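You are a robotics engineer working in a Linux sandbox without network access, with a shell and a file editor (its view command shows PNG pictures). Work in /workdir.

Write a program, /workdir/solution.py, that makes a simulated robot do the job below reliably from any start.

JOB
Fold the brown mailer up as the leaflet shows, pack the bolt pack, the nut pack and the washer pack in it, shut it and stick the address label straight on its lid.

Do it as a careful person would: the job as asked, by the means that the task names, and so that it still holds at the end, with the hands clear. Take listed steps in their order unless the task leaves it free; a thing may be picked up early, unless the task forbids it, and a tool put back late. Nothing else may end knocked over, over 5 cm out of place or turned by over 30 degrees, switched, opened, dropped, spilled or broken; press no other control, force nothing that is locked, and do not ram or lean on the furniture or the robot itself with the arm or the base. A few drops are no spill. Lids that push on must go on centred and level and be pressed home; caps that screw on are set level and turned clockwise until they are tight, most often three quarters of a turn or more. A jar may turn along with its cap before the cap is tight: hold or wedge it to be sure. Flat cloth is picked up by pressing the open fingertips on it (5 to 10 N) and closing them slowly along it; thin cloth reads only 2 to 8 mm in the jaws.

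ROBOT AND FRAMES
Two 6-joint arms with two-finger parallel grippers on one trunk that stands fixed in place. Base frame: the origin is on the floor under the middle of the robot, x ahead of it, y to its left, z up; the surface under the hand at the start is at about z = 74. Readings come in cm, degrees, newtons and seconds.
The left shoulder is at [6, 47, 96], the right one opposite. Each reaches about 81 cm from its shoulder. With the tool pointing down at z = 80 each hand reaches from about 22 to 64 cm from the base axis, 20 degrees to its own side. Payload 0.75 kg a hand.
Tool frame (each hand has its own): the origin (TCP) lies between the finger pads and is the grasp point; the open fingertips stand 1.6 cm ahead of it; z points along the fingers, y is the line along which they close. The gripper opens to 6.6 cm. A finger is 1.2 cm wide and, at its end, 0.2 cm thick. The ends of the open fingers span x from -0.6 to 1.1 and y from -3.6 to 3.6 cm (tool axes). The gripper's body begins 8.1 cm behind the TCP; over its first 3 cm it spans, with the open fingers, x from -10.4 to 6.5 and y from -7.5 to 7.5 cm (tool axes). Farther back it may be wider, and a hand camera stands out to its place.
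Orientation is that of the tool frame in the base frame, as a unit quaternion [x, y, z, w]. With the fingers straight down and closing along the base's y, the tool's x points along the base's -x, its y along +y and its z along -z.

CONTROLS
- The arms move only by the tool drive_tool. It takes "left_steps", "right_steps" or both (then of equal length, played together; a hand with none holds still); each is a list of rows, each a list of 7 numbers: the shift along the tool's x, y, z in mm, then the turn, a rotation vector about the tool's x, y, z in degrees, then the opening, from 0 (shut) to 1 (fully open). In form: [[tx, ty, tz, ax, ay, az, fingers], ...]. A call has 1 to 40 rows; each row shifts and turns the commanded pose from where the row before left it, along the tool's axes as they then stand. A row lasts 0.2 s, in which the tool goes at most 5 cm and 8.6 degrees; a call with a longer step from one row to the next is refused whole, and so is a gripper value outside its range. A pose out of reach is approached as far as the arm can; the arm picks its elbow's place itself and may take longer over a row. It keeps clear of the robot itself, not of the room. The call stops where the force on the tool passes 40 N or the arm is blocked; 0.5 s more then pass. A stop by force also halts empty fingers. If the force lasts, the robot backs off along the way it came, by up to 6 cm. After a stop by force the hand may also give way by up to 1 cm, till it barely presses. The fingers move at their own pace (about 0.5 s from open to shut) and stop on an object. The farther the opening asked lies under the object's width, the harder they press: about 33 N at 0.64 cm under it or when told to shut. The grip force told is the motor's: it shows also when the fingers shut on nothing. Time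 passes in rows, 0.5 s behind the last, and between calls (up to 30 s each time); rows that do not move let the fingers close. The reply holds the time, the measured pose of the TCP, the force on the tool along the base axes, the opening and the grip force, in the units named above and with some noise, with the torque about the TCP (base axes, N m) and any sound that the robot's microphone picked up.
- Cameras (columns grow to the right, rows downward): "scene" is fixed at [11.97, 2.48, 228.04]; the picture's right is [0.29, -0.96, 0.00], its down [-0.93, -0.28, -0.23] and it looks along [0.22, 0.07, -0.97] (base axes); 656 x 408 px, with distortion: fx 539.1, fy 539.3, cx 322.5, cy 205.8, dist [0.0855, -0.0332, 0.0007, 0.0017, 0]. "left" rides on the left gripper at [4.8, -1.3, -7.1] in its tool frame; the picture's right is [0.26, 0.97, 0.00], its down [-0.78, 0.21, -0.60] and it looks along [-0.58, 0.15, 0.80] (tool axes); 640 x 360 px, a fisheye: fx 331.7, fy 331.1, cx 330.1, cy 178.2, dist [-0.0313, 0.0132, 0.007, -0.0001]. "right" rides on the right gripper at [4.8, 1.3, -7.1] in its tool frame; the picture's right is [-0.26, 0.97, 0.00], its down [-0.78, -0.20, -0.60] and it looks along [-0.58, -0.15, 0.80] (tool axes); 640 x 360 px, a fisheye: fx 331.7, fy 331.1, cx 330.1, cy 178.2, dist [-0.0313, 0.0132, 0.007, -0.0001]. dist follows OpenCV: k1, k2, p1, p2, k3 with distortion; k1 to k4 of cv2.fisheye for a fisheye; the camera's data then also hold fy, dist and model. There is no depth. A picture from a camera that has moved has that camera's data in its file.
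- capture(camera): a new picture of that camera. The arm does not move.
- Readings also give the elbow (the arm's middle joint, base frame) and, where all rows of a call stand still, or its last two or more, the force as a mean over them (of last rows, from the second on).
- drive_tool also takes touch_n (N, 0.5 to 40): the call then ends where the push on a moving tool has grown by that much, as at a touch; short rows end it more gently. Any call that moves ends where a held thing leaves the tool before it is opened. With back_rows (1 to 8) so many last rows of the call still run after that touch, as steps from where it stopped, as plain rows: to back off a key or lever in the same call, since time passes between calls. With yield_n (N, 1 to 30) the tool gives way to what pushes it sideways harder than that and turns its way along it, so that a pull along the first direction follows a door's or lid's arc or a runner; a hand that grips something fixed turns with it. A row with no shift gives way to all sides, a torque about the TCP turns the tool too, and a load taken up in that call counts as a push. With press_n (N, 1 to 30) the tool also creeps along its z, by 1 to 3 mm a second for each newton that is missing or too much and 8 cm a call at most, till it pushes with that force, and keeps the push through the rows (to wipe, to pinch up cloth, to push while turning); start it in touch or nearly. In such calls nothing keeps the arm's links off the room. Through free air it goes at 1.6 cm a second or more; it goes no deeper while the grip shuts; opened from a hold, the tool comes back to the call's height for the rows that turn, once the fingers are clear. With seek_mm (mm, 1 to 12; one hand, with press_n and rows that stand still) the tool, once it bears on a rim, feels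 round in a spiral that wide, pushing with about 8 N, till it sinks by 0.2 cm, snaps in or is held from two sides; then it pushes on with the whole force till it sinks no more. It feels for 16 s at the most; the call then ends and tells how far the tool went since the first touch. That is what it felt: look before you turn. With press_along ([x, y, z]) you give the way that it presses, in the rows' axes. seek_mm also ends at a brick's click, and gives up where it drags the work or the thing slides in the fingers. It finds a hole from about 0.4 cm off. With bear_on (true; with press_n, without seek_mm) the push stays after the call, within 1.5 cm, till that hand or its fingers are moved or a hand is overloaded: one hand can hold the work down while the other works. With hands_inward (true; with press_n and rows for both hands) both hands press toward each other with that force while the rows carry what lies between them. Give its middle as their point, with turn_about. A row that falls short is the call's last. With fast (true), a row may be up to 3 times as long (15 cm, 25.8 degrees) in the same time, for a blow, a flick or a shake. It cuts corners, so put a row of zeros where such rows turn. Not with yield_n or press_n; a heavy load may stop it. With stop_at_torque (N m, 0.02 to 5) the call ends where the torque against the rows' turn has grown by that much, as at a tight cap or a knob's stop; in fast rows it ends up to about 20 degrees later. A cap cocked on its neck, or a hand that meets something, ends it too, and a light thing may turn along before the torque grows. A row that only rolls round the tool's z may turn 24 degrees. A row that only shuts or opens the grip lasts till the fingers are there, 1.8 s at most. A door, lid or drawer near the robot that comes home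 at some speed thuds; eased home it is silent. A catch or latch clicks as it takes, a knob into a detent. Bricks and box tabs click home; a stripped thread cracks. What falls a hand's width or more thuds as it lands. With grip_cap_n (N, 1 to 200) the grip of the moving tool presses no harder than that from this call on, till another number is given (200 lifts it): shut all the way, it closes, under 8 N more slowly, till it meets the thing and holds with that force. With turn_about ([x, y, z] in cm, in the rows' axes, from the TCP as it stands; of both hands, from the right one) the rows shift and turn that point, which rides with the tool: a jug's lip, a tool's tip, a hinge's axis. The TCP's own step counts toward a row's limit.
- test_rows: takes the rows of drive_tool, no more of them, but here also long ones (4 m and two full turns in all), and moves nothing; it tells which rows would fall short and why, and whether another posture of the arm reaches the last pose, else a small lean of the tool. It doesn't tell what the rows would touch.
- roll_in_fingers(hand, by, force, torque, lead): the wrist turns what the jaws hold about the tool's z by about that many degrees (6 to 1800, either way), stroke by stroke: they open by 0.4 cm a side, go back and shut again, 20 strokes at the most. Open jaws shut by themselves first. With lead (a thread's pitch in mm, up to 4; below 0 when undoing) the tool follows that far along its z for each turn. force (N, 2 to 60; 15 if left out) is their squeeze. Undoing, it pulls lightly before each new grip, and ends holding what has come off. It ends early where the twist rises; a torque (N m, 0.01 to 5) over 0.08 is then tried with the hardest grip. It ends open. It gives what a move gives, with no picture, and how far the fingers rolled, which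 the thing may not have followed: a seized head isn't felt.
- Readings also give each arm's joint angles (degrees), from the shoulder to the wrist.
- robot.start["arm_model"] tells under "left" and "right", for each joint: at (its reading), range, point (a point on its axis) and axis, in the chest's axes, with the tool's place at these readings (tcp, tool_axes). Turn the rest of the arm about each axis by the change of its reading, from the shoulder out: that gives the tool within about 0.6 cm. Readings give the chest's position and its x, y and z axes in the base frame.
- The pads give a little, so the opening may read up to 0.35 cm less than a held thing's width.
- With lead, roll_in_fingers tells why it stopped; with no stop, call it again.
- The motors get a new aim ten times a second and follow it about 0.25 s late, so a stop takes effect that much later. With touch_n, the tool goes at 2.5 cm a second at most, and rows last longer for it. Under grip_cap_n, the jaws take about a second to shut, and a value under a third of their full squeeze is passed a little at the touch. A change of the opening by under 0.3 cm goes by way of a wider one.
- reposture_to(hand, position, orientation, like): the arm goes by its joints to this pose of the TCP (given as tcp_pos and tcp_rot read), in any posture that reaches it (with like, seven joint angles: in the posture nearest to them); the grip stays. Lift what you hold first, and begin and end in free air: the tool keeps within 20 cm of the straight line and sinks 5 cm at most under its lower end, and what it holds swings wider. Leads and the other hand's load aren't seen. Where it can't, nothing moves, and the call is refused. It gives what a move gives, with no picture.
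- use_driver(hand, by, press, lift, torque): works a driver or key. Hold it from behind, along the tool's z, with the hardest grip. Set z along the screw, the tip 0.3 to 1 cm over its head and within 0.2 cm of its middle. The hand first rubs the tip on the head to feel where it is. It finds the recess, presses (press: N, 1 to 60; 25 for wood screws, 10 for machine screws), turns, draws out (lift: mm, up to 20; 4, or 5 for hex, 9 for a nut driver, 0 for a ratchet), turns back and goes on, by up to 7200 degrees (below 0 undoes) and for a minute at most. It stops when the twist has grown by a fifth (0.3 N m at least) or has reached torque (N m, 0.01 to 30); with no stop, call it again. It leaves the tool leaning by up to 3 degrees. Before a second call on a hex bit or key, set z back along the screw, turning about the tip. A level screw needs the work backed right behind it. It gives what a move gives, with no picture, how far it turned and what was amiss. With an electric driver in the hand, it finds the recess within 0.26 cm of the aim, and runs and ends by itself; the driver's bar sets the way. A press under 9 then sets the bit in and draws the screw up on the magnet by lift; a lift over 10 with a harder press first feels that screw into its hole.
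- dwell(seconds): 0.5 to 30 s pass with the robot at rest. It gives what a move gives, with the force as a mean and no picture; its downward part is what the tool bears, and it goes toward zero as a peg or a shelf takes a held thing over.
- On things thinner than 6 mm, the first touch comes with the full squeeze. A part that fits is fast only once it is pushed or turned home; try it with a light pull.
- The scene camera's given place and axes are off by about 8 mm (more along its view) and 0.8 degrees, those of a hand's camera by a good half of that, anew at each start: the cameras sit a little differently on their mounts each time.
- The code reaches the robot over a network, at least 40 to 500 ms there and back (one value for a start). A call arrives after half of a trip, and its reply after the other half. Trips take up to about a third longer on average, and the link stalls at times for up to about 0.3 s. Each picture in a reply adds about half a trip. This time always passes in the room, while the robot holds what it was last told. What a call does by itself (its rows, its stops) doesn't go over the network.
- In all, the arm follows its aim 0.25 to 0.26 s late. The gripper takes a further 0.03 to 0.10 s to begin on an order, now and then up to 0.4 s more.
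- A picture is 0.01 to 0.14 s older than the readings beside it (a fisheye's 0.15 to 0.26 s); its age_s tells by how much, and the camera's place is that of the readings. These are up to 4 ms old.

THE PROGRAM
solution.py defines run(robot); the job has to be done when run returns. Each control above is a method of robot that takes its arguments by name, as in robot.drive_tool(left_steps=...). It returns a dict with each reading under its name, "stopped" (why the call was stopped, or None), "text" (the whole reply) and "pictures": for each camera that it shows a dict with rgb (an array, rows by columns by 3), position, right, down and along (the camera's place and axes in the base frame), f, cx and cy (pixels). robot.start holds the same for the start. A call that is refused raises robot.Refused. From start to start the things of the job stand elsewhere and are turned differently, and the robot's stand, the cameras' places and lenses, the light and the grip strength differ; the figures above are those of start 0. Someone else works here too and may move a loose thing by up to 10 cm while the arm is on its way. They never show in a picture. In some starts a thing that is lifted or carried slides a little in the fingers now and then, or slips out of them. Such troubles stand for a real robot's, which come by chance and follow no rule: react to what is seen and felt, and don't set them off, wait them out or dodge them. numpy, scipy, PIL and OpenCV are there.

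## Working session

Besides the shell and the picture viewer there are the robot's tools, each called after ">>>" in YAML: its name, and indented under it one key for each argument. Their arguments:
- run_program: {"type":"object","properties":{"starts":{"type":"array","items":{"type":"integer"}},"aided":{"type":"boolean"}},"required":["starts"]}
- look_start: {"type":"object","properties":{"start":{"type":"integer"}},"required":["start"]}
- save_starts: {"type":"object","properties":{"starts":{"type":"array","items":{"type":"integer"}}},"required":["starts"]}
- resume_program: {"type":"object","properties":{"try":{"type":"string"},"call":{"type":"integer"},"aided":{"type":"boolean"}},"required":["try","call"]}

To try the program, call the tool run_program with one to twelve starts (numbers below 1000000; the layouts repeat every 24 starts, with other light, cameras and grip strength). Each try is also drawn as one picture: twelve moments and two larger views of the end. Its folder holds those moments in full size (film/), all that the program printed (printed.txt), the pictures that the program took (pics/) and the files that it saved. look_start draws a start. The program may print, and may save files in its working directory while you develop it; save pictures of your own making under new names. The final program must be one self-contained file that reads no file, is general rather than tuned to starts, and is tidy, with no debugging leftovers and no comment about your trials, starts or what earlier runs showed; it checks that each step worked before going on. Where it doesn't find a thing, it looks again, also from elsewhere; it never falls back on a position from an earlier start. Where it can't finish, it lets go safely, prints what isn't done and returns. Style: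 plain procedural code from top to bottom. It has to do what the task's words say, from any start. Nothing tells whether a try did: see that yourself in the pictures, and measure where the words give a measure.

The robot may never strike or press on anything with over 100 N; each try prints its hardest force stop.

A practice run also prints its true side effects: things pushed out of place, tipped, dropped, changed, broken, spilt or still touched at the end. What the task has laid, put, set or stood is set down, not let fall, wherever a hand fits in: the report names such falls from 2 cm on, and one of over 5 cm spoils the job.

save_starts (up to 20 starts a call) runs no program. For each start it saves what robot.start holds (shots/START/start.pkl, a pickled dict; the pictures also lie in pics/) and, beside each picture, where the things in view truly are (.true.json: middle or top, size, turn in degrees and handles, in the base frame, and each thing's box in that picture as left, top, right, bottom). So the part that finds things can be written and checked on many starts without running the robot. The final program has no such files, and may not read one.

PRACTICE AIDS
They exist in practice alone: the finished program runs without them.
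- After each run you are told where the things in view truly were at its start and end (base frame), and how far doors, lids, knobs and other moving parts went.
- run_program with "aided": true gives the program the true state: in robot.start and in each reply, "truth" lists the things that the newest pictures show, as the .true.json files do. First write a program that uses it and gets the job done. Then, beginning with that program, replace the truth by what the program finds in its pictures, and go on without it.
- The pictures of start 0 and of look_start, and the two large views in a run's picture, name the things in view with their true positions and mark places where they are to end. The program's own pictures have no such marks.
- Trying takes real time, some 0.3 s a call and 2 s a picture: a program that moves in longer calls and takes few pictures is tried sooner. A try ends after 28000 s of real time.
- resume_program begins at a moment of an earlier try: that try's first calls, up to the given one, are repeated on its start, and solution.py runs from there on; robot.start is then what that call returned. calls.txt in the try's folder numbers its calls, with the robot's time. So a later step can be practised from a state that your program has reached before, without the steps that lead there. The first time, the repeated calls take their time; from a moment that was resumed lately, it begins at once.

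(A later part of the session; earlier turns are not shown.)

View /workdir/v/m.png

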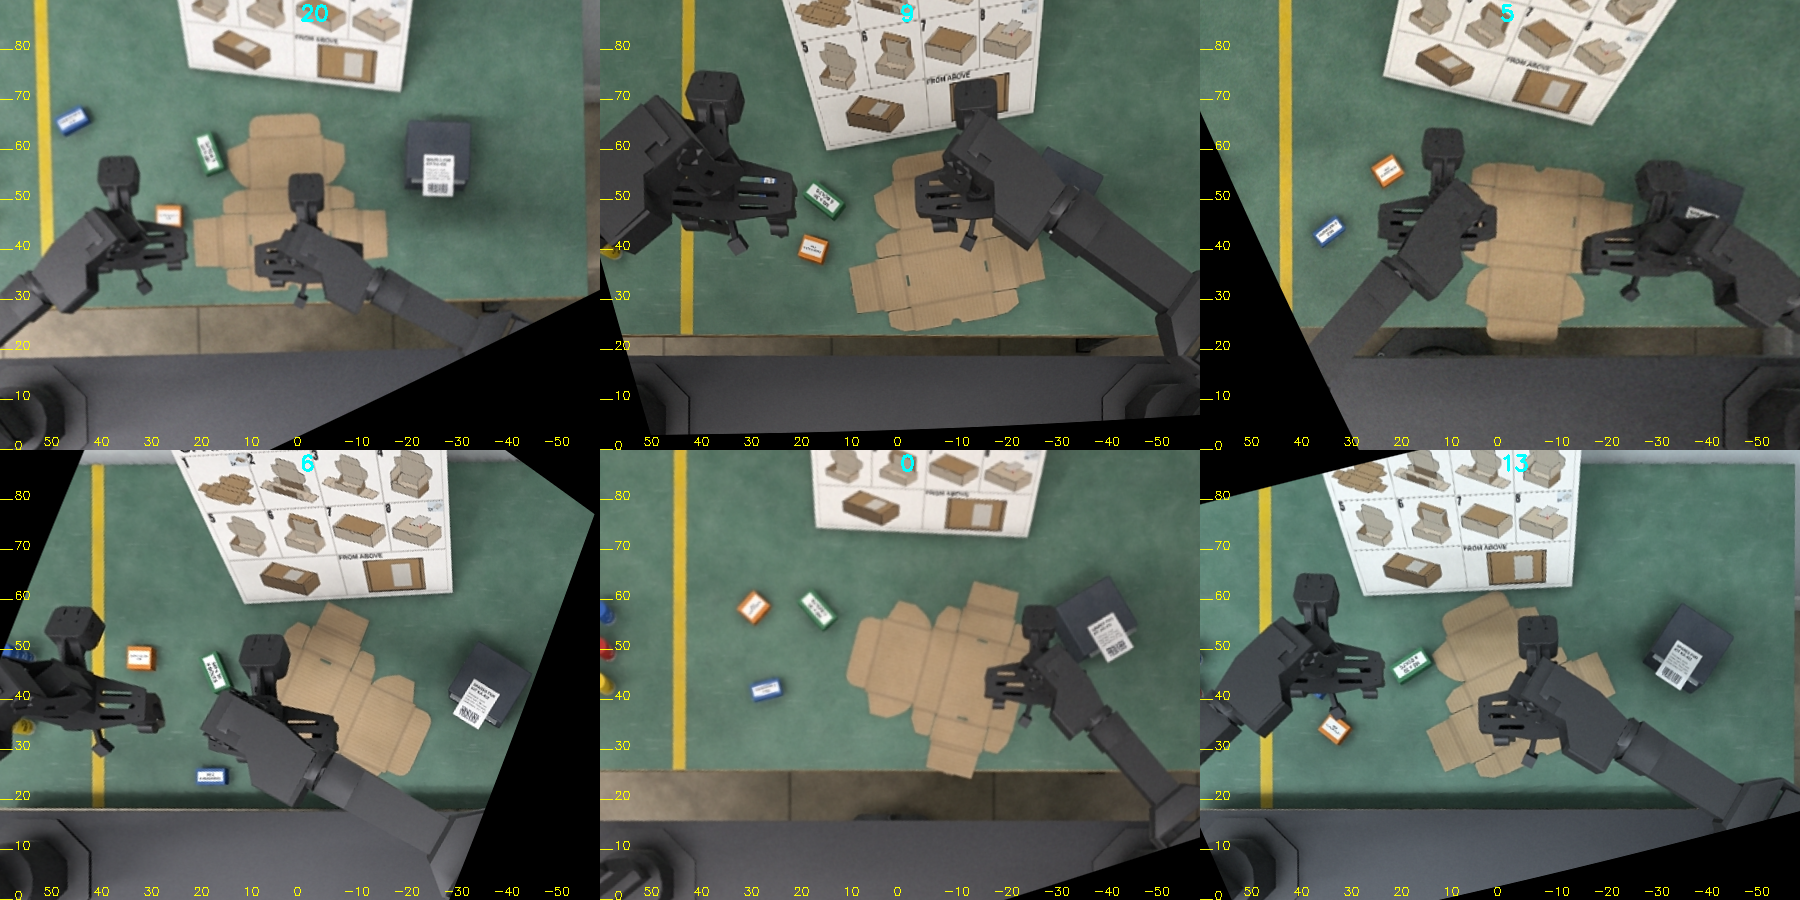

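```bash
cd /workdir; ls; ls src dev runs; cat mk.sh; cat src/00_head.py src/10_arm.py
```

```text
dev
mk.sh
pics
runs
shots
solution.py
src
start0
v
dev:
a1.pkl
a1.py
a2.py
a3.py
cam.py
common.py
devlib.py
e1.py
e2.py
e3.py
e4.py
e5.py
e6.py
e7.py
e8.py
flat.py
kin.py
lib0.py
mont.py
o.sh
off.py

runs:
003_start9
004_start33
004_start9
005_start9
006_start13
006_start20
006_start44
007_start20
008_start20
009_start20
010_start20
011_start20
012_start20
013_start20
014_start20

src:
00_head.py
10_arm.py
20_cam.py
30_blank.py
#!/bin/bash
# mk.sh experiment.py [try/checkpoint]
cd /workdir; cat src/[0-8]*.py dev/devlib.py dev/common.py dev/$1 > solution.py
[ -n "$2" ] && echo "RESUME='$2'" >> solution.py
python3 -c "import ast;ast.parse(open('solution.py').read())"; date
"""Fold the brown mailer, pack the three packs, shut it and label it.

Lengths are in cm and angles in degrees. The mailer's frame has its origin on the table under the middle
of the mailer's floor, X to the mailer's right, Y toward its lid and Z up.
"""
import cv2
import numpy as np
from scipy.ndimage import distance_transform_edt, map_coordinates
from scipy.spatial.transform import Rotation

HANDS = ('left', 'right')
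JOINTS = [0, 1, 3, 4, 5, 6]
EX, EY, EZ = np.eye(3)
FULL_GAP = 6.6
TIP = 1.7                       # fingertips ahead of the TCP
TIP_X = 0.22                    # middle of a fingertip along the tool's x
FRICTION = np.array([0.14, 0.62, 0.34, 0.06, 0.04, 0.22])     # dead band of each joint
GIVE = np.array([1.0, 0.25, 0.22, 1.5, 0.5, 3.0])             # of each joint per N m of load
SAG = np.array([0.0, 0.17, 0.155, 1.2, 0.4, 0.0])             # of each joint per N m of the arm's weight

world = {}                      # the robot, its last reply and what is known of the things
arms = {}                       # for each hand: its model, its calibration and its commanded pose


class GiveUp(Exception):
    """A step could not be done."""


# ---------------------------------------------------------------- geometry

def unit(v):
    v = np.asarray(v, float)
    return v / np.linalg.norm(v)


def spin(vector):
    """Rotation matrix of a rotation vector in degrees."""
    return cv2.Rodrigues(np.radians(np.asarray(vector, float)))[0]


def spin_of(matrix):
    return np.degrees(Rotation.from_matrix(matrix).as_rotvec())


def frame(z, y):
    """Axes with this z and with y as near as may be to the one given."""
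    z = unit(z)
    y = unit(y - z * (np.asarray(y, float) @ z))
    return np.column_stack([np.cross(y, z), y, z])


def wrap(angle, period=360.0):
    return (angle + period / 2) % period - period / 2


def sind(angle):
    return np.sin(np.radians(angle))


def cosd(angle):
    return np.cos(np.radians(angle))


def robust_fit(misses, x, spread, scales, centre=None, weight=1.0):
    """Gauss-Newton on misses(x), discounting those beyond each scale in turn; x is held near centre by spread."""
    x = np.array(x, float)
    spread = np.asarray(spread, float)
    centre = x.copy() if centre is None else centre
    steps = np.minimum(0.05 * spread, 0.03)
    for scale in scales:
        now = misses(x)
        J = np.column_stack([(misses(x + step * unit_step) - now) / step for step, unit_step in zip(steps, np.eye(len(x)))])
        change = np.zeros(len(x))
        for _ in range(3):
            weights = weight / scale ** 2 / (1 + ((now + J @ change) / scale) ** 2)
            normal = J.T @ (J * weights[:, None]) + np.diag(spread ** -2.0)
            change = -np.linalg.solve(normal, J.T @ (weights * now) + (x - centre) / spread ** 2)
        x += change
    return x


# ---------------------------------------------------------------- arms

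def chain(hand, q):
    """Joint points, joint axes, TCP and tool axes at the joint angles q."""
    arm = arms[hand]
    turn, shift = np.eye(3), np.zeros(3)
    points, axes = [], []
    for point, axis, angle in zip(arm['points'], arm['axes'], q - arm['at']):
        points.append(turn @ point + shift)
        axes.append(turn @ axis)
        step = spin(axis * angle)
        shift = turn @ (point - step @ point) + shift
        turn = turn @ step
    return np.array(points), np.array(axes), turn @ arm['tcp'] + shift, turn @ arm['tool']


def solve(hand, p, R, q):
    """The joint angles near q that give this pose, or None."""
    q = np.array(q, float)
    for _ in range(60):
        points, axes, now_p, now_R = chain(hand, q)
        error = np.r_[p - now_p, 20 * np.radians(spin_of(R @ now_R.T))]
        if np.linalg.norm(error) < 0.003:
            limits = arms[hand]['limits']
            read = q - arms[hand]['offsets']
            inside = np.all(read > limits[:, 0] + 2) and np.all(read < limits[:, 1] - 2)
            return q if inside and read[2] > 24 else None
        J = np.vstack([np.cross(axes, now_p - points).T, 20 * axes.T])
        step = np.degrees(np.linalg.solve(J.T @ J + 0.05 * np.eye(6), J.T @ error))
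        q += step * min(1.0, 20 / (np.abs(step).max() + 1e-9))
    return None


def sag(hand, q):
    """How far each joint hangs past its command under the arm's own weight."""
    points, axes, p, R = chain(hand, q)
    masses = ((0.4 * points[1] + 0.6 * points[2], 0.8, 2), (0.5 * (points[2] + points[4]), 0.75, 3),
              (0.6 * points[4] + 0.4 * p - 1.2 * R[:, 0], 0.75, 6))
    torque = np.zeros(6)
    for centre, mass, count in masses:
        torque[:count] += np.sum(np.cross(centre - points[:count], -0.098 * mass * EZ) * axes[:count], axis=1)
    return SAG * torque


def read_joints(hand):
    """The joint readings, refined by the finer reading of the TCP."""
    reply = world['reply']
    q = np.array(reply[hand + '_joint angles'], float)[JOINTS]
    points, axes, p, _ = chain(hand, q)
    J = np.radians(np.cross(axes, p - points).T)
    return q + J.T @ np.linalg.solve(J @ J.T + 0.01 * np.eye(3), np.array(reply[hand + '_tcp_pos']) - p)


def joints(hand):
    return read_joints(hand) + arms[hand]['offsets']


def tool_pose(hand):
    """Where the tool truly is."""
    return chain(hand, joints(hand))[2:]


def finger_gap(hand):
    return world['reply'][hand + '_finger_gap']


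def set_up_arms(robot):
    world.clear()
    world.update(robot=robot, reply=robot.start, table=74.0)
    chest = np.array(robot.start['chest position'], float)
    chest_axes = np.array(robot.start['chest axes'], float)
    for hand in HANDS:
        model = robot.start['arm_model'][hand]
        axes = np.array(model['axis'], float)[JOINTS] @ chest_axes
        arms[hand] = dict(points=np.array(model['point'], float)[JOINTS] @ chest_axes + chest,
                          axes=axes / np.linalg.norm(axes, axis=1, keepdims=True),
                          at=np.array(model['at'], float)[JOINTS], limits=np.array(model['range'], float)[JOINTS],
                          tcp=np.array(model['tcp'], float) @ chest_axes + chest,
                          tool=Rotation.from_matrix((np.array(model['tool_axes']) @ chest_axes).T).as_matrix(),
                          offsets=np.zeros(6), mount=np.zeros(6), bias=np.zeros(6), lead=np.zeros(6), opening=1.0,
                          push=np.zeros(3))
        arms[hand]['aim'] = read_joints(hand)
    for hand in HANDS:
        anchor(hand)


def anchor(hand):
    """Give the hand, in free air, an absolute command, so that its commanded pose is known."""
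    arm = arms[hand]
    q = read_joints(hand)
    p, R = chain(hand, q - sag(hand, q))[2:]
    world['reply'] = world['robot'].reposture_to(
        hand=hand, position=p.tolist(), orientation=Rotation.from_matrix(R).as_quat().tolist(),
        like=list(world['reply'][hand + '_joint angles']))
    arm.update(command=(p, R), aim=joints(hand), bias=np.zeros(6), lead=np.zeros(6))


def give(hand, q, push):
    """How far past q each joint must be sent for the fingertips to push with this force."""
    points, axes, p, R = chain(hand, q)
    return GIVE * (np.cross(axes, p + TIP * R[:, 2] - points) @ push) / 100


def rows_for(hand, route):
    """Rows that take the hand through these (true joint angles, opening, push), allowing for sag and friction."""
    arm = arms[hand]
    rows = []
    for q, opening, push in route:
        change = q - arm['aim']
        arm['lead'] = np.clip(arm['lead'] + 12 * change * FRICTION, -FRICTION, FRICTION)
        goal_p, goal_R = chain(hand, q - arm['offsets'] + arm['lead'] + arm['bias'] + give(hand, q, push) - sag(hand, q))[2:]
        p, R = arm['command']
        shift, turn = R.T @ (goal_p - p), spin_of(R.T @ goal_R)
        shift *= min(1.0, 4.9 / (np.linalg.norm(shift) + 1e-9))
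        turn *= min(1.0, 8.4 / (np.linalg.norm(turn) + 1e-9))
        rows.append([*(10 * shift).tolist(), *turn.tolist(), float(np.clip(opening, 0, 1))])
        arm.update(command=(p + R @ shift, R @ spin(turn)), aim=q, opening=opening, push=push)
    return rows


def play(routes, **options):
    """Play a route for one hand or for both. Returns why it was stopped, or None."""
    length = max(len(route) for route in routes.values())
    routes = {hand: route + route[-1:] * (length - len(route)) for hand, route in routes.items()}
    for first in range(0, length, 40):
        steps = {hand + '_steps': rows_for(hand, route[first:first + 40]) for hand, route in routes.items()}
        world['reply'] = world['robot'].drive_tool(**steps, **options)
        if world['reply']['stopped']:
            for hand in routes:
                q = read_joints(hand)
                arms[hand].update(command=chain(hand, q - sag(hand, q))[2:], aim=joints(hand), lead=np.zeros(6),
                                  bias=np.zeros(6), push=np.zeros(3))
            return world['reply']['stopped']
    return None


def plan(hand, poses, speed=12.0, turn_speed=35.0, start=None):
    """A route along straight lines through the poses (TCP, axes, gap or None, push), at cm/s and degrees/s."""
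    q, opening, push = start or standing(hand)
    route = []
    for goal_p, goal_R, gap, goal_push in poses:
        p, R = chain(hand, q)[2:]
        turn = spin_of(R.T @ goal_R)
        first_opening, goal_opening = opening, opening if gap is None else gap / FULL_GAP
        first_push = push
        count = int(np.ceil(max(np.linalg.norm(goal_p - p) / speed, np.linalg.norm(turn) / turn_speed,
                                np.linalg.norm(goal_push - push) / 20, 0.1) / 0.2 - 0.01))
        for k in np.arange(1, count + 1) / count:
            last, q = q, solve(hand, p + k * (goal_p - p), R @ spin(k * turn), q)
            if q is None or np.abs(q - last).max() > 45:
                raise GiveUp('the %s hand cannot reach %s' % (hand, np.round(goal_p, 1)))
            opening, push = first_opening + k * (goal_opening - first_opening), first_push + k * (goal_push - first_push)
            route.append((q, opening, push))
    return route


def standing(hand):
    return arms[hand]['aim'], arms[hand]['opening'], arms[hand]['push']


def swing_route(hand, q, gap=None):
    """A route straight through the joints' angles to q."""
    arm = arms[hand]
    opening = arm['opening'] if gap is None else gap / FULL_GAP
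    shares = np.linspace(0, 1, 13)
    poses = [chain(hand, arm['aim'] + k * (q - arm['aim']))[2:] for k in shares]
    need = max(max(np.linalg.norm(b[0] - a[0]) / 3.8, np.linalg.norm(spin_of(a[1].T @ b[1])) / 7.4)
               for a, b in zip(poses, poses[1:]))
    count = max(2, int(np.ceil(12 * need)))
    return [(arm['aim'] + k / count * (q - arm['aim']), opening, np.zeros(3)) for k in range(1, count + 1)]


def move(hand, poses, speed=12.0, turn_speed=35.0, **options):
    return play({hand: plan(hand, poses, speed, turn_speed)}, **options)


def lag(hand):
    """How far the TCP lies from where it was sent."""
    return tool_pose(hand)[0] - chain(hand, arms[hand]['aim'])[2]


def settle(hand, tolerance=0.12, tries=3):
    """In free air, trim the command until the hand stands where it was sent."""
    arm = arms[hand]
    for _ in range(tries):
        if np.linalg.norm(lag(hand)) < tolerance:
            return
        error = arm['aim'] - joints(hand)
        lead = np.clip(arm['lead'] + 12 * error * FRICTION, -FRICTION, FRICTION)
        arm['bias'] = np.clip(arm['bias'] + np.where(lead * arm['lead'] > 0, 0.8, 0.4) * error, -2, 2)
        arm['lead'] = lead
        play({hand: [standing(hand)] * 2})
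```

```bash
cd /workdir; cat src/20_cam.py src/30_blank.py; cat dev/devlib.py dev/common.py dev/e8.py dev/off.py dev/o.sh
```

```text
# ---------------------------------------------------------------- cameras

def look(camera):
    """A new picture, with the arm's readings if the camera rides on a hand."""
    picture = dict(world['robot'].capture(camera=camera)['pictures'][camera], camera=camera)
    if camera in HANDS:
        picture['q'] = read_joints(camera)
    return picture


def camera_pose(picture, offsets=None, mount=None):
    """The camera's true place and axes."""
    p = np.array(picture['position'], float)
    R = Rotation.from_matrix(np.column_stack([picture['right'], picture['down'], picture['along']])).as_matrix()
    camera = picture['camera']
    if mount is None:
        mount = arms[camera]['mount'] if camera in HANDS else world.get('scene mount', np.zeros(6))
    p, R = p + R @ mount[:3], R @ spin(mount[3:])
    if camera in HANDS:
        offsets = arms[camera]['offsets'] if offsets is None else offsets
        read_p, read_R = chain(camera, picture['q'])[2:]
        true_p, true_R = chain(camera, picture['q'] + offsets)[2:]
        turn = true_R @ read_R.T
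        p, R = true_p + turn @ (p - read_p), turn @ R
    return p, R


def to_pixels(picture, local):
    """Pixels of points given in the camera's axes."""
    d = picture['dist']
    x, y, z = local[..., 0], local[..., 1], local[..., 2]
    if picture['model'] == 'fisheye':
        r = np.hypot(x, y) + 1e-9
        t = np.minimum(np.arctan2(r, z), 1.5)
        k = t * (1 + t ** 2 * (d[0] + t ** 2 * (d[1] + t ** 2 * (d[2] + t ** 2 * d[3])))) / r
        u, v = x * k, y * k
    else:
        x, y = x / np.maximum(z, 1.0), y / np.maximum(z, 1.0)
        r2 = np.minimum(x * x + y * y, 1.2)
        k = 1 + r2 * (d[0] + r2 * (d[1] + r2 * d[4]))
        u = x * k + 2 * d[2] * x * y + d[3] * (r2 + 2 * x * x)
        v = y * k + d[2] * (r2 + 2 * y * y) + 2 * d[3] * x * y
    return np.stack([u * picture['f'] + picture['cx'], v * picture['fy'] + picture['cy']], axis=-1)


def project(picture, points):
    p, R = camera_pose(picture)
    return to_pixels(picture, (np.asarray(points, float) - p) @ R)


def to_rays(picture, pixels):
    """Unit rays through pixels, in the camera's axes."""
    K = np.array([[picture['f'], 0, picture['cx']], [0, picture['fy'], picture['cy']], [0, 0, 1]])
    undistort = cv2.fisheye.undistortPoints if picture['model'] == 'fisheye' else cv2.undistortPoints
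    flat = undistort(np.asarray(pixels, float).reshape(-1, 1, 2), K, np.array(picture['dist'], float)).reshape(-1, 2)
    rays = np.c_[flat, np.ones(len(flat))]
    return rays / np.linalg.norm(rays, axis=1, keepdims=True)


def on_plane(pose, rays, height):
    """Where a camera's rays meet the level plane at this height."""
    along = rays @ pose[1].T
    return pose[0] + along * ((height - pose[0][2]) / np.minimum(along[:, 2], -0.05))[:, None]


# ---------------------------------------------------------------- the flat blank

CARD = 0.3
HALF_OUTLINE = [
    (0, -9.13), (0.5, -9.26), (0.87, -9.63), (1.02, -10.15), (8.25, -10.15), (8.25, -9.97), (10.5, -9.8), (12.92, -8.4),
    (12.92, -5.9), (12.55, -5.45), (12.55, -5.32), (13.58, -5.32), (13.58, -4.92), (19.05, -4.62), (19.05, -1.0),
    (19.32, -0.85), (19.32, 0.85), (19.05, 1.0), (19.05, 4.62), (13.58, 4.92), (13.58, 5.32), (12.55, 5.32),
    (12.55, 5.45), (12.92, 5.9), (12.92, 8.4), (10.5, 9.8), (8.25, 9.97), (8.25, 10.15), (7.6, 10.25), (8.2, 10.45),
    (8.9, 10.87), (9.7, 11.6), (10.6, 12.9), (11.25, 14.0), (11.6, 14.85), (11.6, 18.13), (7.5, 19.47), (7.5, 20.15),
    (7.07, 20.15), (7.07, 22.7), (6.85, 23.4), (6.4, 24.0), (5.8, 24.37), (5.1, 24.5), (0, 24.5)]
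OUTLINE = np.array(HALF_OUTLINE + [(-x, y) for x, y in HALF_OUTLINE[-2:0:-1]])


def outline_distances():
    """Signed distance from the blank's outline and its two slots, on a grid of 20 cells a cm."""
    inside = np.zeros((1400, 1400), np.uint8)
    slot = np.array([(7.72, -1.05), (8.1, -1.05), (8.1, 1.05), (7.72, 1.05)])
    for shape, value in ((OUTLINE, 1), (slot, 0), (-slot, 0)):
        cv2.fillPoly(inside, [np.round((shape + [35, 28]) * 320).astype(np.int32)], value, cv2.LINE_8, 4)
    return np.where(inside > 0, 1.0 - distance_transform_edt(inside), distance_transform_edt(1 - inside)) / 20


OUTLINE_DISTANCES = outline_distances()
FINGER_OUTLINE = np.array([(-0.82, 3.43, 0.2), (-0.28, 3.3, 1.7), (0.72, 3.33, 1.7), (0.99, 4.0, 0.2)])


def card_and_mat(picture):
    """Masks of the brown card and of the green mat, and the picture smoothed."""
    smooth = cv2.GaussianBlur(picture['rgb'].astype(np.float32), (0, 0), 0.8)
    r, g, b = np.moveaxis(smooth, 2, 0)
    total = r + g + b + 1
    card = ((r - g) / total > 0.035) & ((g - b) / total > 0.025) & (total > 150)
    mat = ((g - r) / total > 0.04) & (g > b) & (total > 100)
    return card, mat, smooth


def blank_only(picture, card, place):
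    """Those patches of the card mask that lie mostly on a blank near this place."""
    count, patches = cv2.connectedComponents(cv2.erode(card.astype(np.uint8), np.ones((3, 3), np.uint8)))
    y, x = np.nonzero(patches[::4, ::4])
    if not len(x):
        return card
    misses = outline_misses(camera_pose(picture), to_rays(picture, 4 * np.c_[x, y]), place, world['table'])
    which = patches[4 * y, 4 * x]
    size = np.bincount(which, minlength=count)
    keep = (np.bincount(which, misses < 1.0, minlength=count) > 0.6 * size) & (size > 0.15 * size.max())
    return cv2.dilate(keep[patches].astype(np.uint8), np.ones((3, 3), np.uint8)) > 0


def card_edge_rays(picture, place, most=500):
    """Rays through the pixels where the blank borders on the mat."""
    card, mat, smooth = card_and_mat(picture)
    card = blank_only(picture, card, place)
    redness = smooth[..., 0] - smooth[..., 1]
    gx, gy = cv2.Sobel(redness, cv2.CV_32F, 1, 0) / 8, cv2.Sobel(redness, cv2.CV_32F, 0, 1) / 8
    slope = np.hypot(gx, gy)
    y, x = np.nonzero(slope > 3)
    peak = slope[y, x]
    nx, ny = gx[y, x] / peak, gy[y, x] / peak
    before, after = (map_coordinates(slope, [y + s * ny, x + s * nx], order=1) for s in (-1, 1))
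    good = (peak >= before) & (peak > after)
    for s, mask in ((3, card), (-3, mat)):
        good &= map_coordinates(mask.astype(np.uint8), [y + s * ny, x + s * nx], order=0) > 0
    shift = 0.5 * (before - after) / np.minimum(before - 2 * peak + after, -1e-6)
    pixels = np.c_[x + shift * nx, y + shift * ny][good]
    if not len(pixels):
        return np.zeros((0, 3))
    return to_rays(picture, pixels[::1 + len(pixels) // most])


def outline_misses(pose, rays, place, table):
    """How far from the outline of a blank at place (x, y, yaw) each ray passes."""
    turn = spin(place[2] * EZ)
    misses = []
    for height in (table, table + CARD):
        local = (on_plane(pose, rays, height) - [place[0], place[1], 0]) @ turn
        misses.append(map_coordinates(OUTLINE_DISTANCES, [(local[:, 1] + 28) * 20, (local[:, 0] + 35) * 20],
                                      order=1, mode='nearest'))
    return np.minimum(*misses)


def from_above(picture, image, corner, size, cell, height):
    """An image of the picture's size as seen from above: rows run along the base's y, columns along its x."""
    x, y = np.meshgrid(corner[0] + cell * np.arange(size[0]), corner[1] + cell * np.arange(size[1]))
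    pixels = project(picture, np.stack([x, y, np.full(x.shape, height)], axis=-1)).astype(np.float32)
    return cv2.remap(image, pixels[..., 0], pixels[..., 1], cv2.INTER_LINEAR)


def search_blank(picture, yaws, near=None):
    """The place (x, y, yaw) at which the blank's shape best covers the card in the picture, and the area that fits."""
    card, mat, _ = card_and_mat(picture)
    corner, size, cell, half = np.array([-12.0, -62.0]), (210, 240), 0.5, 58
    if near is not None:
        card, corner, size = blank_only(picture, card, near), near[:2] - cell * (half + 14), (2 * half + 29, 2 * half + 29)
    votes = from_above(picture, card.astype(np.float32) - 1.5 * mat, corner, size, cell, world['table'] + CARD)
    best = (0.0, None)
    for yaw in yaws:
        shape = np.zeros((2 * half + 1, 2 * half + 1), np.uint8)
        cv2.fillPoly(shape, [np.round((OUTLINE @ spin(yaw * EZ)[:2, :2].T / cell + half) * 16).astype(np.int32)], 1, cv2.LINE_8, 4)
        rim = cv2.dilate(shape, np.ones((7, 7), np.uint8)) - shape
        score = cv2.matchTemplate(votes.astype(np.float32), shape.astype(np.float32) - 0.6 * rim.astype(np.float32), cv2.TM_CCORR)
        _, top, _, where = cv2.minMaxLoc(score)
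        if top * cell ** 2 > best[0]:
            best = (top * cell ** 2, np.r_[corner + cell * (np.array(where) + half), yaw])
    return best[1], best[0]


def camera_over_blank(picture, rays, near):
    """The camera's pose in the mailer's frame that explains the edges, and the share of them that fit."""
    place = search_blank(picture, near[2] + np.arange(-12, 13, 4), near)[0] if len(rays) > 60 else None
    if place is None:
        return None, 0.0
    p, R = camera_pose(picture)
    target = on_plane((p, R), rays, world['table']).mean(axis=0)

    def pose(x):
        return target + spin(x[3:]) @ (p - target) + x[:3], spin(x[3:]) @ R

    def misses(x):
        return outline_misses(pose(x), rays, place, world['table'])

    x = robust_fit(misses, np.zeros(6), [1, 1, 1, 4, 4, 4], [1, 1, 0.6, 0.6, 0.4, 0.3, 0.2, 0.1, 0.1, 0.07], weight=0.1)
    back = spin(-place[2] * EZ)
    return (back @ (pose(x)[0] - [place[0], place[1], 0]), back @ pose(x)[1]), np.mean(np.abs(misses(x)) < 0.15)


def finger_pixels(picture, points, mount):
    """Pixels of points, given in the tool's frame, in a picture of that hand's camera."""
    p, R = chain(picture['camera'], picture['q'])[2:]
    eye, axes = camera_pose(picture, np.zeros(6), mount)
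    return to_pixels(picture, (np.asarray(points) @ R.T + p - eye) @ axes)


def find_fingertips(pictures):
    """The middles of one hand's open fingertips in the tool's frame, and the pixels at which its camera shows them."""
    light = np.mean([cv2.GaussianBlur(np.minimum(picture['rgb'].mean(axis=2), 150).astype(np.float32), (0, 0), 1.0)
                     for picture in pictures], axis=0)
    slopes = cv2.Sobel(light, cv2.CV_32F, 1, 0), cv2.Sobel(light, cv2.CV_32F, 0, 1)
    tips, pixels = [], []
    for side in (-1, 1):
        corners = finger_pixels(pictures[0], FINGER_OUTLINE * [1, side, 1], np.zeros(6))
        line = np.concatenate([np.linspace(a, b, 14)[2:-2] for a, b in zip(corners, corners[1:])])
        along = np.repeat(np.diff(corners, axis=0), 10, axis=0)
        out = np.c_[along[:, 1], -along[:, 0]] / np.linalg.norm(along, axis=1, keepdims=True)
        out *= np.sign(out[15] @ (line[15] - corners.mean(axis=0)))
        best = np.zeros(2)
        for reach, step in ((45, 1.0), (1.5, 0.2)):
            grid = np.arange(-reach, reach + 0.01, step)
            shifts = best + np.stack(np.meshgrid(grid, grid), axis=-1).reshape(-1, 2)
            spots = line + shifts[:, None]
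            score = sum(map_coordinates(slopes[k], [spots[..., 1], spots[..., 0]], order=1) * out[:, k] for k in (0, 1))
            best = shifts[np.argmax(score.sum(axis=1))]
        tips.append([TIP_X, side * FULL_GAP / 2, TIP])
        pixels.append(finger_pixels(pictures[0], tips[-1], np.zeros(6)) + best)
    return np.array(tips), np.array(pixels)


def calibrate(pictures, place):
    """Fit the joints' offsets, the hand cameras' mounts and the blank's place to pictures of the flat blank.

    Returns the place and, for each picture, the share of its edges that fit."""
    rays = [card_edge_rays(picture, place, 300) for picture in pictures]
    seen = [camera_over_blank(picture, r, place) for picture, r in zip(pictures, rays)]
    used = [k for k, (_, share) in enumerate(seen) if share > 0.7]
    if not used:
        return place, np.zeros(len(pictures))
    spread = np.r_[np.tile([2, 0.8, 0.8, 4, 2, 4, 0.4, 0.4, 0.4, 0.4, 0.4, 0.4], 2), 50, 50, 50, 0.03]

    def pose(x, k):
        first = 12 * HANDS.index(pictures[k]['camera'])
        return camera_pose(pictures[k], x[first:first + 6], x[first + 6:first + 12])

    def pose_misses(x, k):
        (p, R), (seen_p, seen_R), turn = pose(x, k), seen[k][0], spin((place[2] + x[26]) * EZ)
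        return np.r_[p - turn @ seen_p - [place[0] + x[24], place[1] + x[25], x[27]], 0.3 * spin_of(R @ (turn @ seen_R).T)]

    def edge_misses(x, k):
        return outline_misses(pose(x, k), rays[k], place + x[24:27], world['table'] + x[27])

    def tip_misses(x):
        return np.concatenate([(finger_pixels(first, tips, x[12 * k + 6:12 * k + 12]) - pixels).ravel() / 30
                               for k, (first, tips, pixels) in enumerate(fingertips)])

    own = [[picture for picture in pictures if picture['camera'] == hand] for hand in HANDS]
    fingertips = [(some[0], *find_fingertips(some)) for some in own]
    x = robust_fit(lambda x: np.concatenate([pose_misses(x, k) for k in used] + [tip_misses(x)] * 2), np.zeros(28), spread,
                   [2, 0.6, 0.3, 0.15])
    x = robust_fit(lambda x: np.concatenate([edge_misses(x, k) for k in used] + [tip_misses(x)] * 100), x, spread,
                   [0.15, 0.1, 0.07], centre=np.zeros(28), weight=0.03)
    world['tip misses'] = tip_misses(x)
    shares = np.array([np.mean(np.abs(edge_misses(x, k)) < 0.15) if k in used else 0.0 for k in range(len(pictures))])
    for k, hand in enumerate(HANDS):
        arm = arms[hand]
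        arm['aim'] = arm['aim'] + x[12 * k:12 * k + 6] - arm['offsets']
        arm.update(offsets=x[12 * k:12 * k + 6], mount=x[12 * k + 6:12 * k + 12])
    world['table'] += x[27]
    return place + x[24:27], shares


# ================================================================ development only
import pickle, sys, time, os, traceback
np.set_printoptions(precision=2, suppress=True, linewidth=200)
OUT = open('out.txt', 'w', buffering=1) if 'runs' in os.getcwd() else sys.stdout
def say(*a): print(*a, file=OUT)
class Proxy:
    def __init__(s, robot, n=0):
        s.robot = robot; s.start = robot.start; s.Refused = robot.Refused; s.n = n
        s.log = [dict(name='start', k={}, r=robot.start, n=n)]; s.truth = robot.start.get('truth')
    def __getattr__(s, name):
        def f(**k):
            r = getattr(s.robot, name)(**k); s.n += 1
            s.log.append(dict(name=name, k=k, r=r, n=s.n, aim={h: arms[h].get('aim') for h in arms}, cal={h: (arms[h]['offsets'], arms[h]['mount']) for h in arms},
                              world={a: b for a, b in world.items() if a not in ('robot', 'reply')}))
            if r.get('truth'): s.truth = r['truth']
            extra = [l for l in r['text'].split('\n') if not l.startswith(('clock', 'left', 'right', 'chest', 'taken', 'stops so far'))]
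            if extra: say('   >>', s.n, extra)
            return r
        return f
def check(name):
    pickle.dump((world['robot'].n, arms, {k: v for k, v in world.items() if k != 'robot'}), open(name + '.ck', 'wb'))
    say('CHECK', name, 'call', world['robot'].n, 't', world['reply']['clock'])
def thing(n):
    for t in world['robot'].truth or []:
        if t['name'] == n: return t
def angles():
    return ' '.join(''.join(w[0] for w in t['name'][13:].split()) + '=%.0f' % t['now'] for t in sorted(world['robot'].truth or [], key=lambda t: t['name']) if 'now' in t)
def true_place():
    t = thing('brown mailer'); a = t['yaw']
    w = thing('brown mailer inside')
    return np.array([t['centre'][0], t['centre'][1], a], float)
def note(tag, *hands):
    t = thing('brown mailer')
    s = ' '.join('%s lag%s F%s g%.2f' % (h[0], lag(h), world['reply'][h + '_ft_force'], finger_gap(h)) for h in hands)
    say(world['robot'].n, 't%.0f' % world['reply']['clock'], tag, s, '|', (t['centre'], t['yaw'], t['tilt']) if t else '', angles())
def run(robot):
    if RESUME:
        n, a, w = pickle.load(open('/workdir/runs/' + RESUME + '.ck', 'rb'))
        px = Proxy(robot, n); arms.update(a); world.update(w); world['robot'] = px
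    else:
        px = Proxy(robot)
    try: main(px)
    except Exception: say(traceback.format_exc()); print(traceback.format_exc()[-300:])
    finally: pickle.dump(px.log, open('log.pkl', 'wb'))
RESUME = None
def mp(x, y, z):
    c = world['place']; return spin(c[2] * EZ) @ np.array([x, y, z], float) + [c[0], c[1], world['table']]
def mR(R): return spin(world['place'][2] * EZ) @ R
DOWN = frame(-EZ, EY)
def park(h):
    s = 1 if h == 'left' else -1
    q = solve(h, np.array([30, s * 33, 101.]), spin(-s * 30 * EZ) @ DOWN, [30, 0, 95, 0, 80, 0])
    return swing_route(h, q, FULL_GAP)
def views(h, centre):
    s = 1 if h == 'left' else -1
    out = []
    for roll, tilt, side, dist in ((-20, 10, 0, 27), (40, 5, 22, 26), (95, 25, -10, 30), (115, 30, 5, 26), (30, 15, -28, 27)):
        arm_dir = unit(np.r_[centre[:2] - [6, 47 * s], 0])
        across = np.cross(EZ, arm_dir)
        R = spin(arm_dir * side * s) @ spin(-across * tilt) @ frame(-EZ, spin(s * (roll - 50) * EZ) @ across * 1.0)
        R = R if True else R
        al = R @ [-.58, .15 * s, .8]
        eye = centre - al * dist; p = eye - R @ [4.8, -1.3 * s, -7.1]
        q = solve(h, p, R, [50, 30, 80, 0, 60, 0])
        say(h, p, q)
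        if q is not None and p[2] > 82: out.append(q)
    return out

def calib(robot):
    set_up_arms(robot)
    world['place'] = true_place()
    play({h: park(h) for h in HANDS}); note('park', *HANDS)
    pics = []
    for h in HANDS:
        for q in views(h, mp(0, 4, 0)):
            play({h: swing_route(h, q) + [(q, 1.0, np.zeros(3))] * 3}); note('view', h); pics.append(look(h))
        play({h: park(h)})
    t = time.time()
    place, shares = calibrate(pics, world['place'] + [1, -1, 1])
    say(place, world['place'], world['table'], np.array(shares), time.time() - t, [(arms[h]['offsets'], arms[h]['mount']) for h in HANDS])
    world['place'] = place
def at(R, local, x, y, z, gap=None, F=(0, 0, 0)):
    R = mR(R); return (mp(x, y, z) - R @ np.array(local, float), R, gap, mR(np.array(F, float)))
def swing(h, pose, q0=None):
    q = solve(h, pose[0], pose[1], arms[h]['aim'] if q0 is None else q0)
    say('swing', h, q)
    play({h: swing_route(h, q, pose[2])})
def tip(h, local=(0.25, 0, 1.6)):
    p, R = tool_pose(h); c = world['place']
    return spin(-c[2] * EZ) @ (p + R @ np.array(local) - [c[0], c[1], world['table']])
def camto(h, eye, target, up):
    s = 1 if h == 'right' else -1
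    Rc = Rotation.from_matrix(np.column_stack([[-.26*s,.97,0],[-.78,-.2*s,-.6],[-.58,-.15*s,.8]])).as_matrix()
    R = frame(np.array(target, float) - eye, np.array(up, float)) @ Rc.T
    return (np.array(eye) - R @ [4.8, 1.3 * s, -7.1], R, None, np.zeros(3))

def sync():
    """shift the calibrated place by how far the truth moved"""
    t = true_place()
    if 'true0' in world: world['place'] = world['place'] + t - world['true0']
    world['true0'] = t
def pinch(h, X, Y, sgn, length, leans, f=15, cap=10):
    # leading tip at (X, Y); the edge lies `length` away along -sgn*Y
    def R(lean): return spin(-sgn * lean * EX) @ frame([0, 0, -1], -EY)
    def P(lean, z, gap, cg, f=0): return at(R(lean), (0.25, -sgn * cg / 2, 1.6), X, Y, z, gap, F=(0, 0, -f))
    g = length + 0.55
    swing(h, P(-3, 6, g, g))
    move(h, [P(-3, 1.1, g, g)], 6); settle(h)
    move(h, [P(-3, 0.3, g, g, f)], 2); note('down', h); say(tip(h, (0.25, -g / 2, 1.6)), tip(h, (0.25, g / 2, 1.6)))
    cg = length
    move(h, [P(-3, 0.3, cg - .9, cg - .2, f)], 2.5, grip_cap_n=cap); note('closed', h); look(h)
    cg = finger_gap(h)
    for lean in leans:
        move(h, [P(lean, 0.3, max(0, cg - 1.0), cg, f)], 12, 41); note('lean%d' % lean, h); say(world['reply'][h + '_gripper_force'])
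    look(h)
    move(h, [P(lean, 0.3, 6.4, 6.4, f), P(lean, 7, 6.4, 6.4)], 8, 15, grip_cap_n=200); note('open', h)
def main(robot):
    for h in HANDS: arms[h]['push'] = np.zeros(3)
    world['true0'] = np.array([40.9, -0.7, -88])
    h = 'right'
    pinch(h, 5.5, -4.5, 1, 5.65, (22,)); sync()
    pinch(h, 10.0, 4.4, -1, 5.45, (8, 16, 24, 32)); sync(); look(h)
    RL = frame([sind(40), 0, -cosd(40)], EY); c = (0.85, 0, 1.6)
    swing('left', at(RL, c, -6, 0, 6, 5))
    move('left', [at(RL, c, -6, 0, 1.0)], 6); settle('left'); move('left', [at(RL, c, -6, 0, .55, F=(0, 0, -12))], 2); note('held', 'left')
    RR = frame([-0.2, sind(40), -cosd(40)], -EY); c = (0.85, 3.3, 1.6)
    swing('right', at(RR, c, 5, -11, 7, 6.6))
    move('right', [at(RR, c, 5, -11, 0.8)], 6); settle('right')
    move('right', [at(RR, c, 5, -11, 0.2, F=(0, 0, -1))], 2); note('down', 'right'); say(tip('right', c)); look(h)
    check('down')
    def arc(a, r): return at(RR, c, 5, -5.15 - r * cosd(a), 0.2 + r * sind(a))
    move('right', [arc(0, 4.2)], 2); note('in', 'right'); say(tip('right', c)); look(h)
    last = 0
    for top in (45, 70, 90, 105, 120, 135):
        move('right', [arc(a, 4.0) for a in np.arange(last, top + 1, 5)], 4); note('top%d' % top, 'right')
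        last = top - 40
        move('right', [arc(a, 4.0) for a in np.arange(top, last - 1, -5)], 4); note('back', 'right')
    world['reply'] = robot.dwell(seconds=15); note('dwell'); look(h)
# offline: load the library with a saved start
import pickle, glob, sys, numpy as np
src=''.join(open(f).read() for f in sorted(glob.glob('/workdir/src/[0-8]*.py')))+open('/workdir/dev/devlib.py').read()
exec(compile(src,'lib','exec'),globals())
class Fake:
    def __init__(s,start): s.start=start; s.Refused=Exception
    def reposture_to(s,**k): return s.start
def load_start(n): set_up_arms(Fake(pickle.load(open(f'/workdir/shots/{n}/start.pkl','rb'))))
def load_ck(name):
    n,a,w=pickle.load(open('/workdir/runs/'+name+'.ck','rb')); arms.update(a); world.update(w)
def show(im,name='m'): cv2.imwrite(f'/workdir/v/{name}.png',np.ascontiguousarray(im[:,:,::-1]))
def load_log(run): return pickle.load(open(f'/workdir/runs/{run}/log.pkl','rb'))
def pics_of(log,cal=False):
    out=[]; last=log[0]['r']
    for l in log:
        if l['name']=='capture':
            c=l['k']['camera']; p=dict(l['r']['pictures'][c],camera=c,n=l['n'],truth=l['r'].get('truth'),cal=l['cal'],world=l['world'],reply=last)
            if c in HANDS:
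                world['reply']=last; p['q']=read_joints(c)
            out.append(p)
        elif l['name']!='test_rows': last=l['r']
    return out
#!/bin/bash
# o.sh run [first last]
sed 's/ [a-z]*=-\?0\b//g' /workdir/runs/$1*/out.txt | sed -n "${2:-1},${3:-\$}p" | cut -c1-${W:-220}
```

View /workdir/start0/pics/000_scene.png

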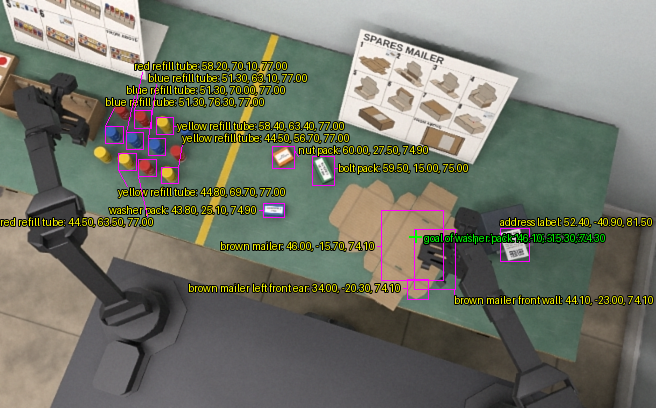

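```bash
cd /workdir; ls v pics runs/014_start20 runs/014_start20/*/ | head -120; cat runs/014_start20/printed.txt | head -80; python3 -c "
import json
for t in json.load(open('shots/20/pics/000_scene.true.json')) if __import__('os').path.exists('shots/20/pics/000_scene.true.json') else []: print(t)
"; ls shots/20 shots/20/*
```

```text
pics:

runs/014_start20:
calls.txt
down.ck
film
film.png
log.pkl
out.txt
pics
printed.txt
solution.py

runs/014_start20/film/:
00_40s.png
01_45s.png
02_56s.png
03_62s.png
04_67s.png
05_78s.png
06_85s.png
07_97s.png
08_102s.png
09_107s.png
10_131s.png
11_131s.png

runs/014_start20/pics/:
041_right.json
041_right.png
043_right.json
043_right.png
054_right.json
054_right.png
060_right.json
060_right.png
062_right.json
062_right.png
072_right.json
072_right.png
074_right.json
074_right.png
095_right.json
095_right.png

v:
lf4.png
lf6.png
lf9.png
m.png
m2.png
sc0.png
sc1.png
sc2.png
sc3.png
time_s
things
shots/20/start.pkl

shots/20:
pics
start.pkl

shots/20/pics:
000_left.json
000_left.png
000_left.true.json
000_right.json
000_right.png
000_right.true.json
000_scene.json
000_scene.png
000_scene.true.json
```

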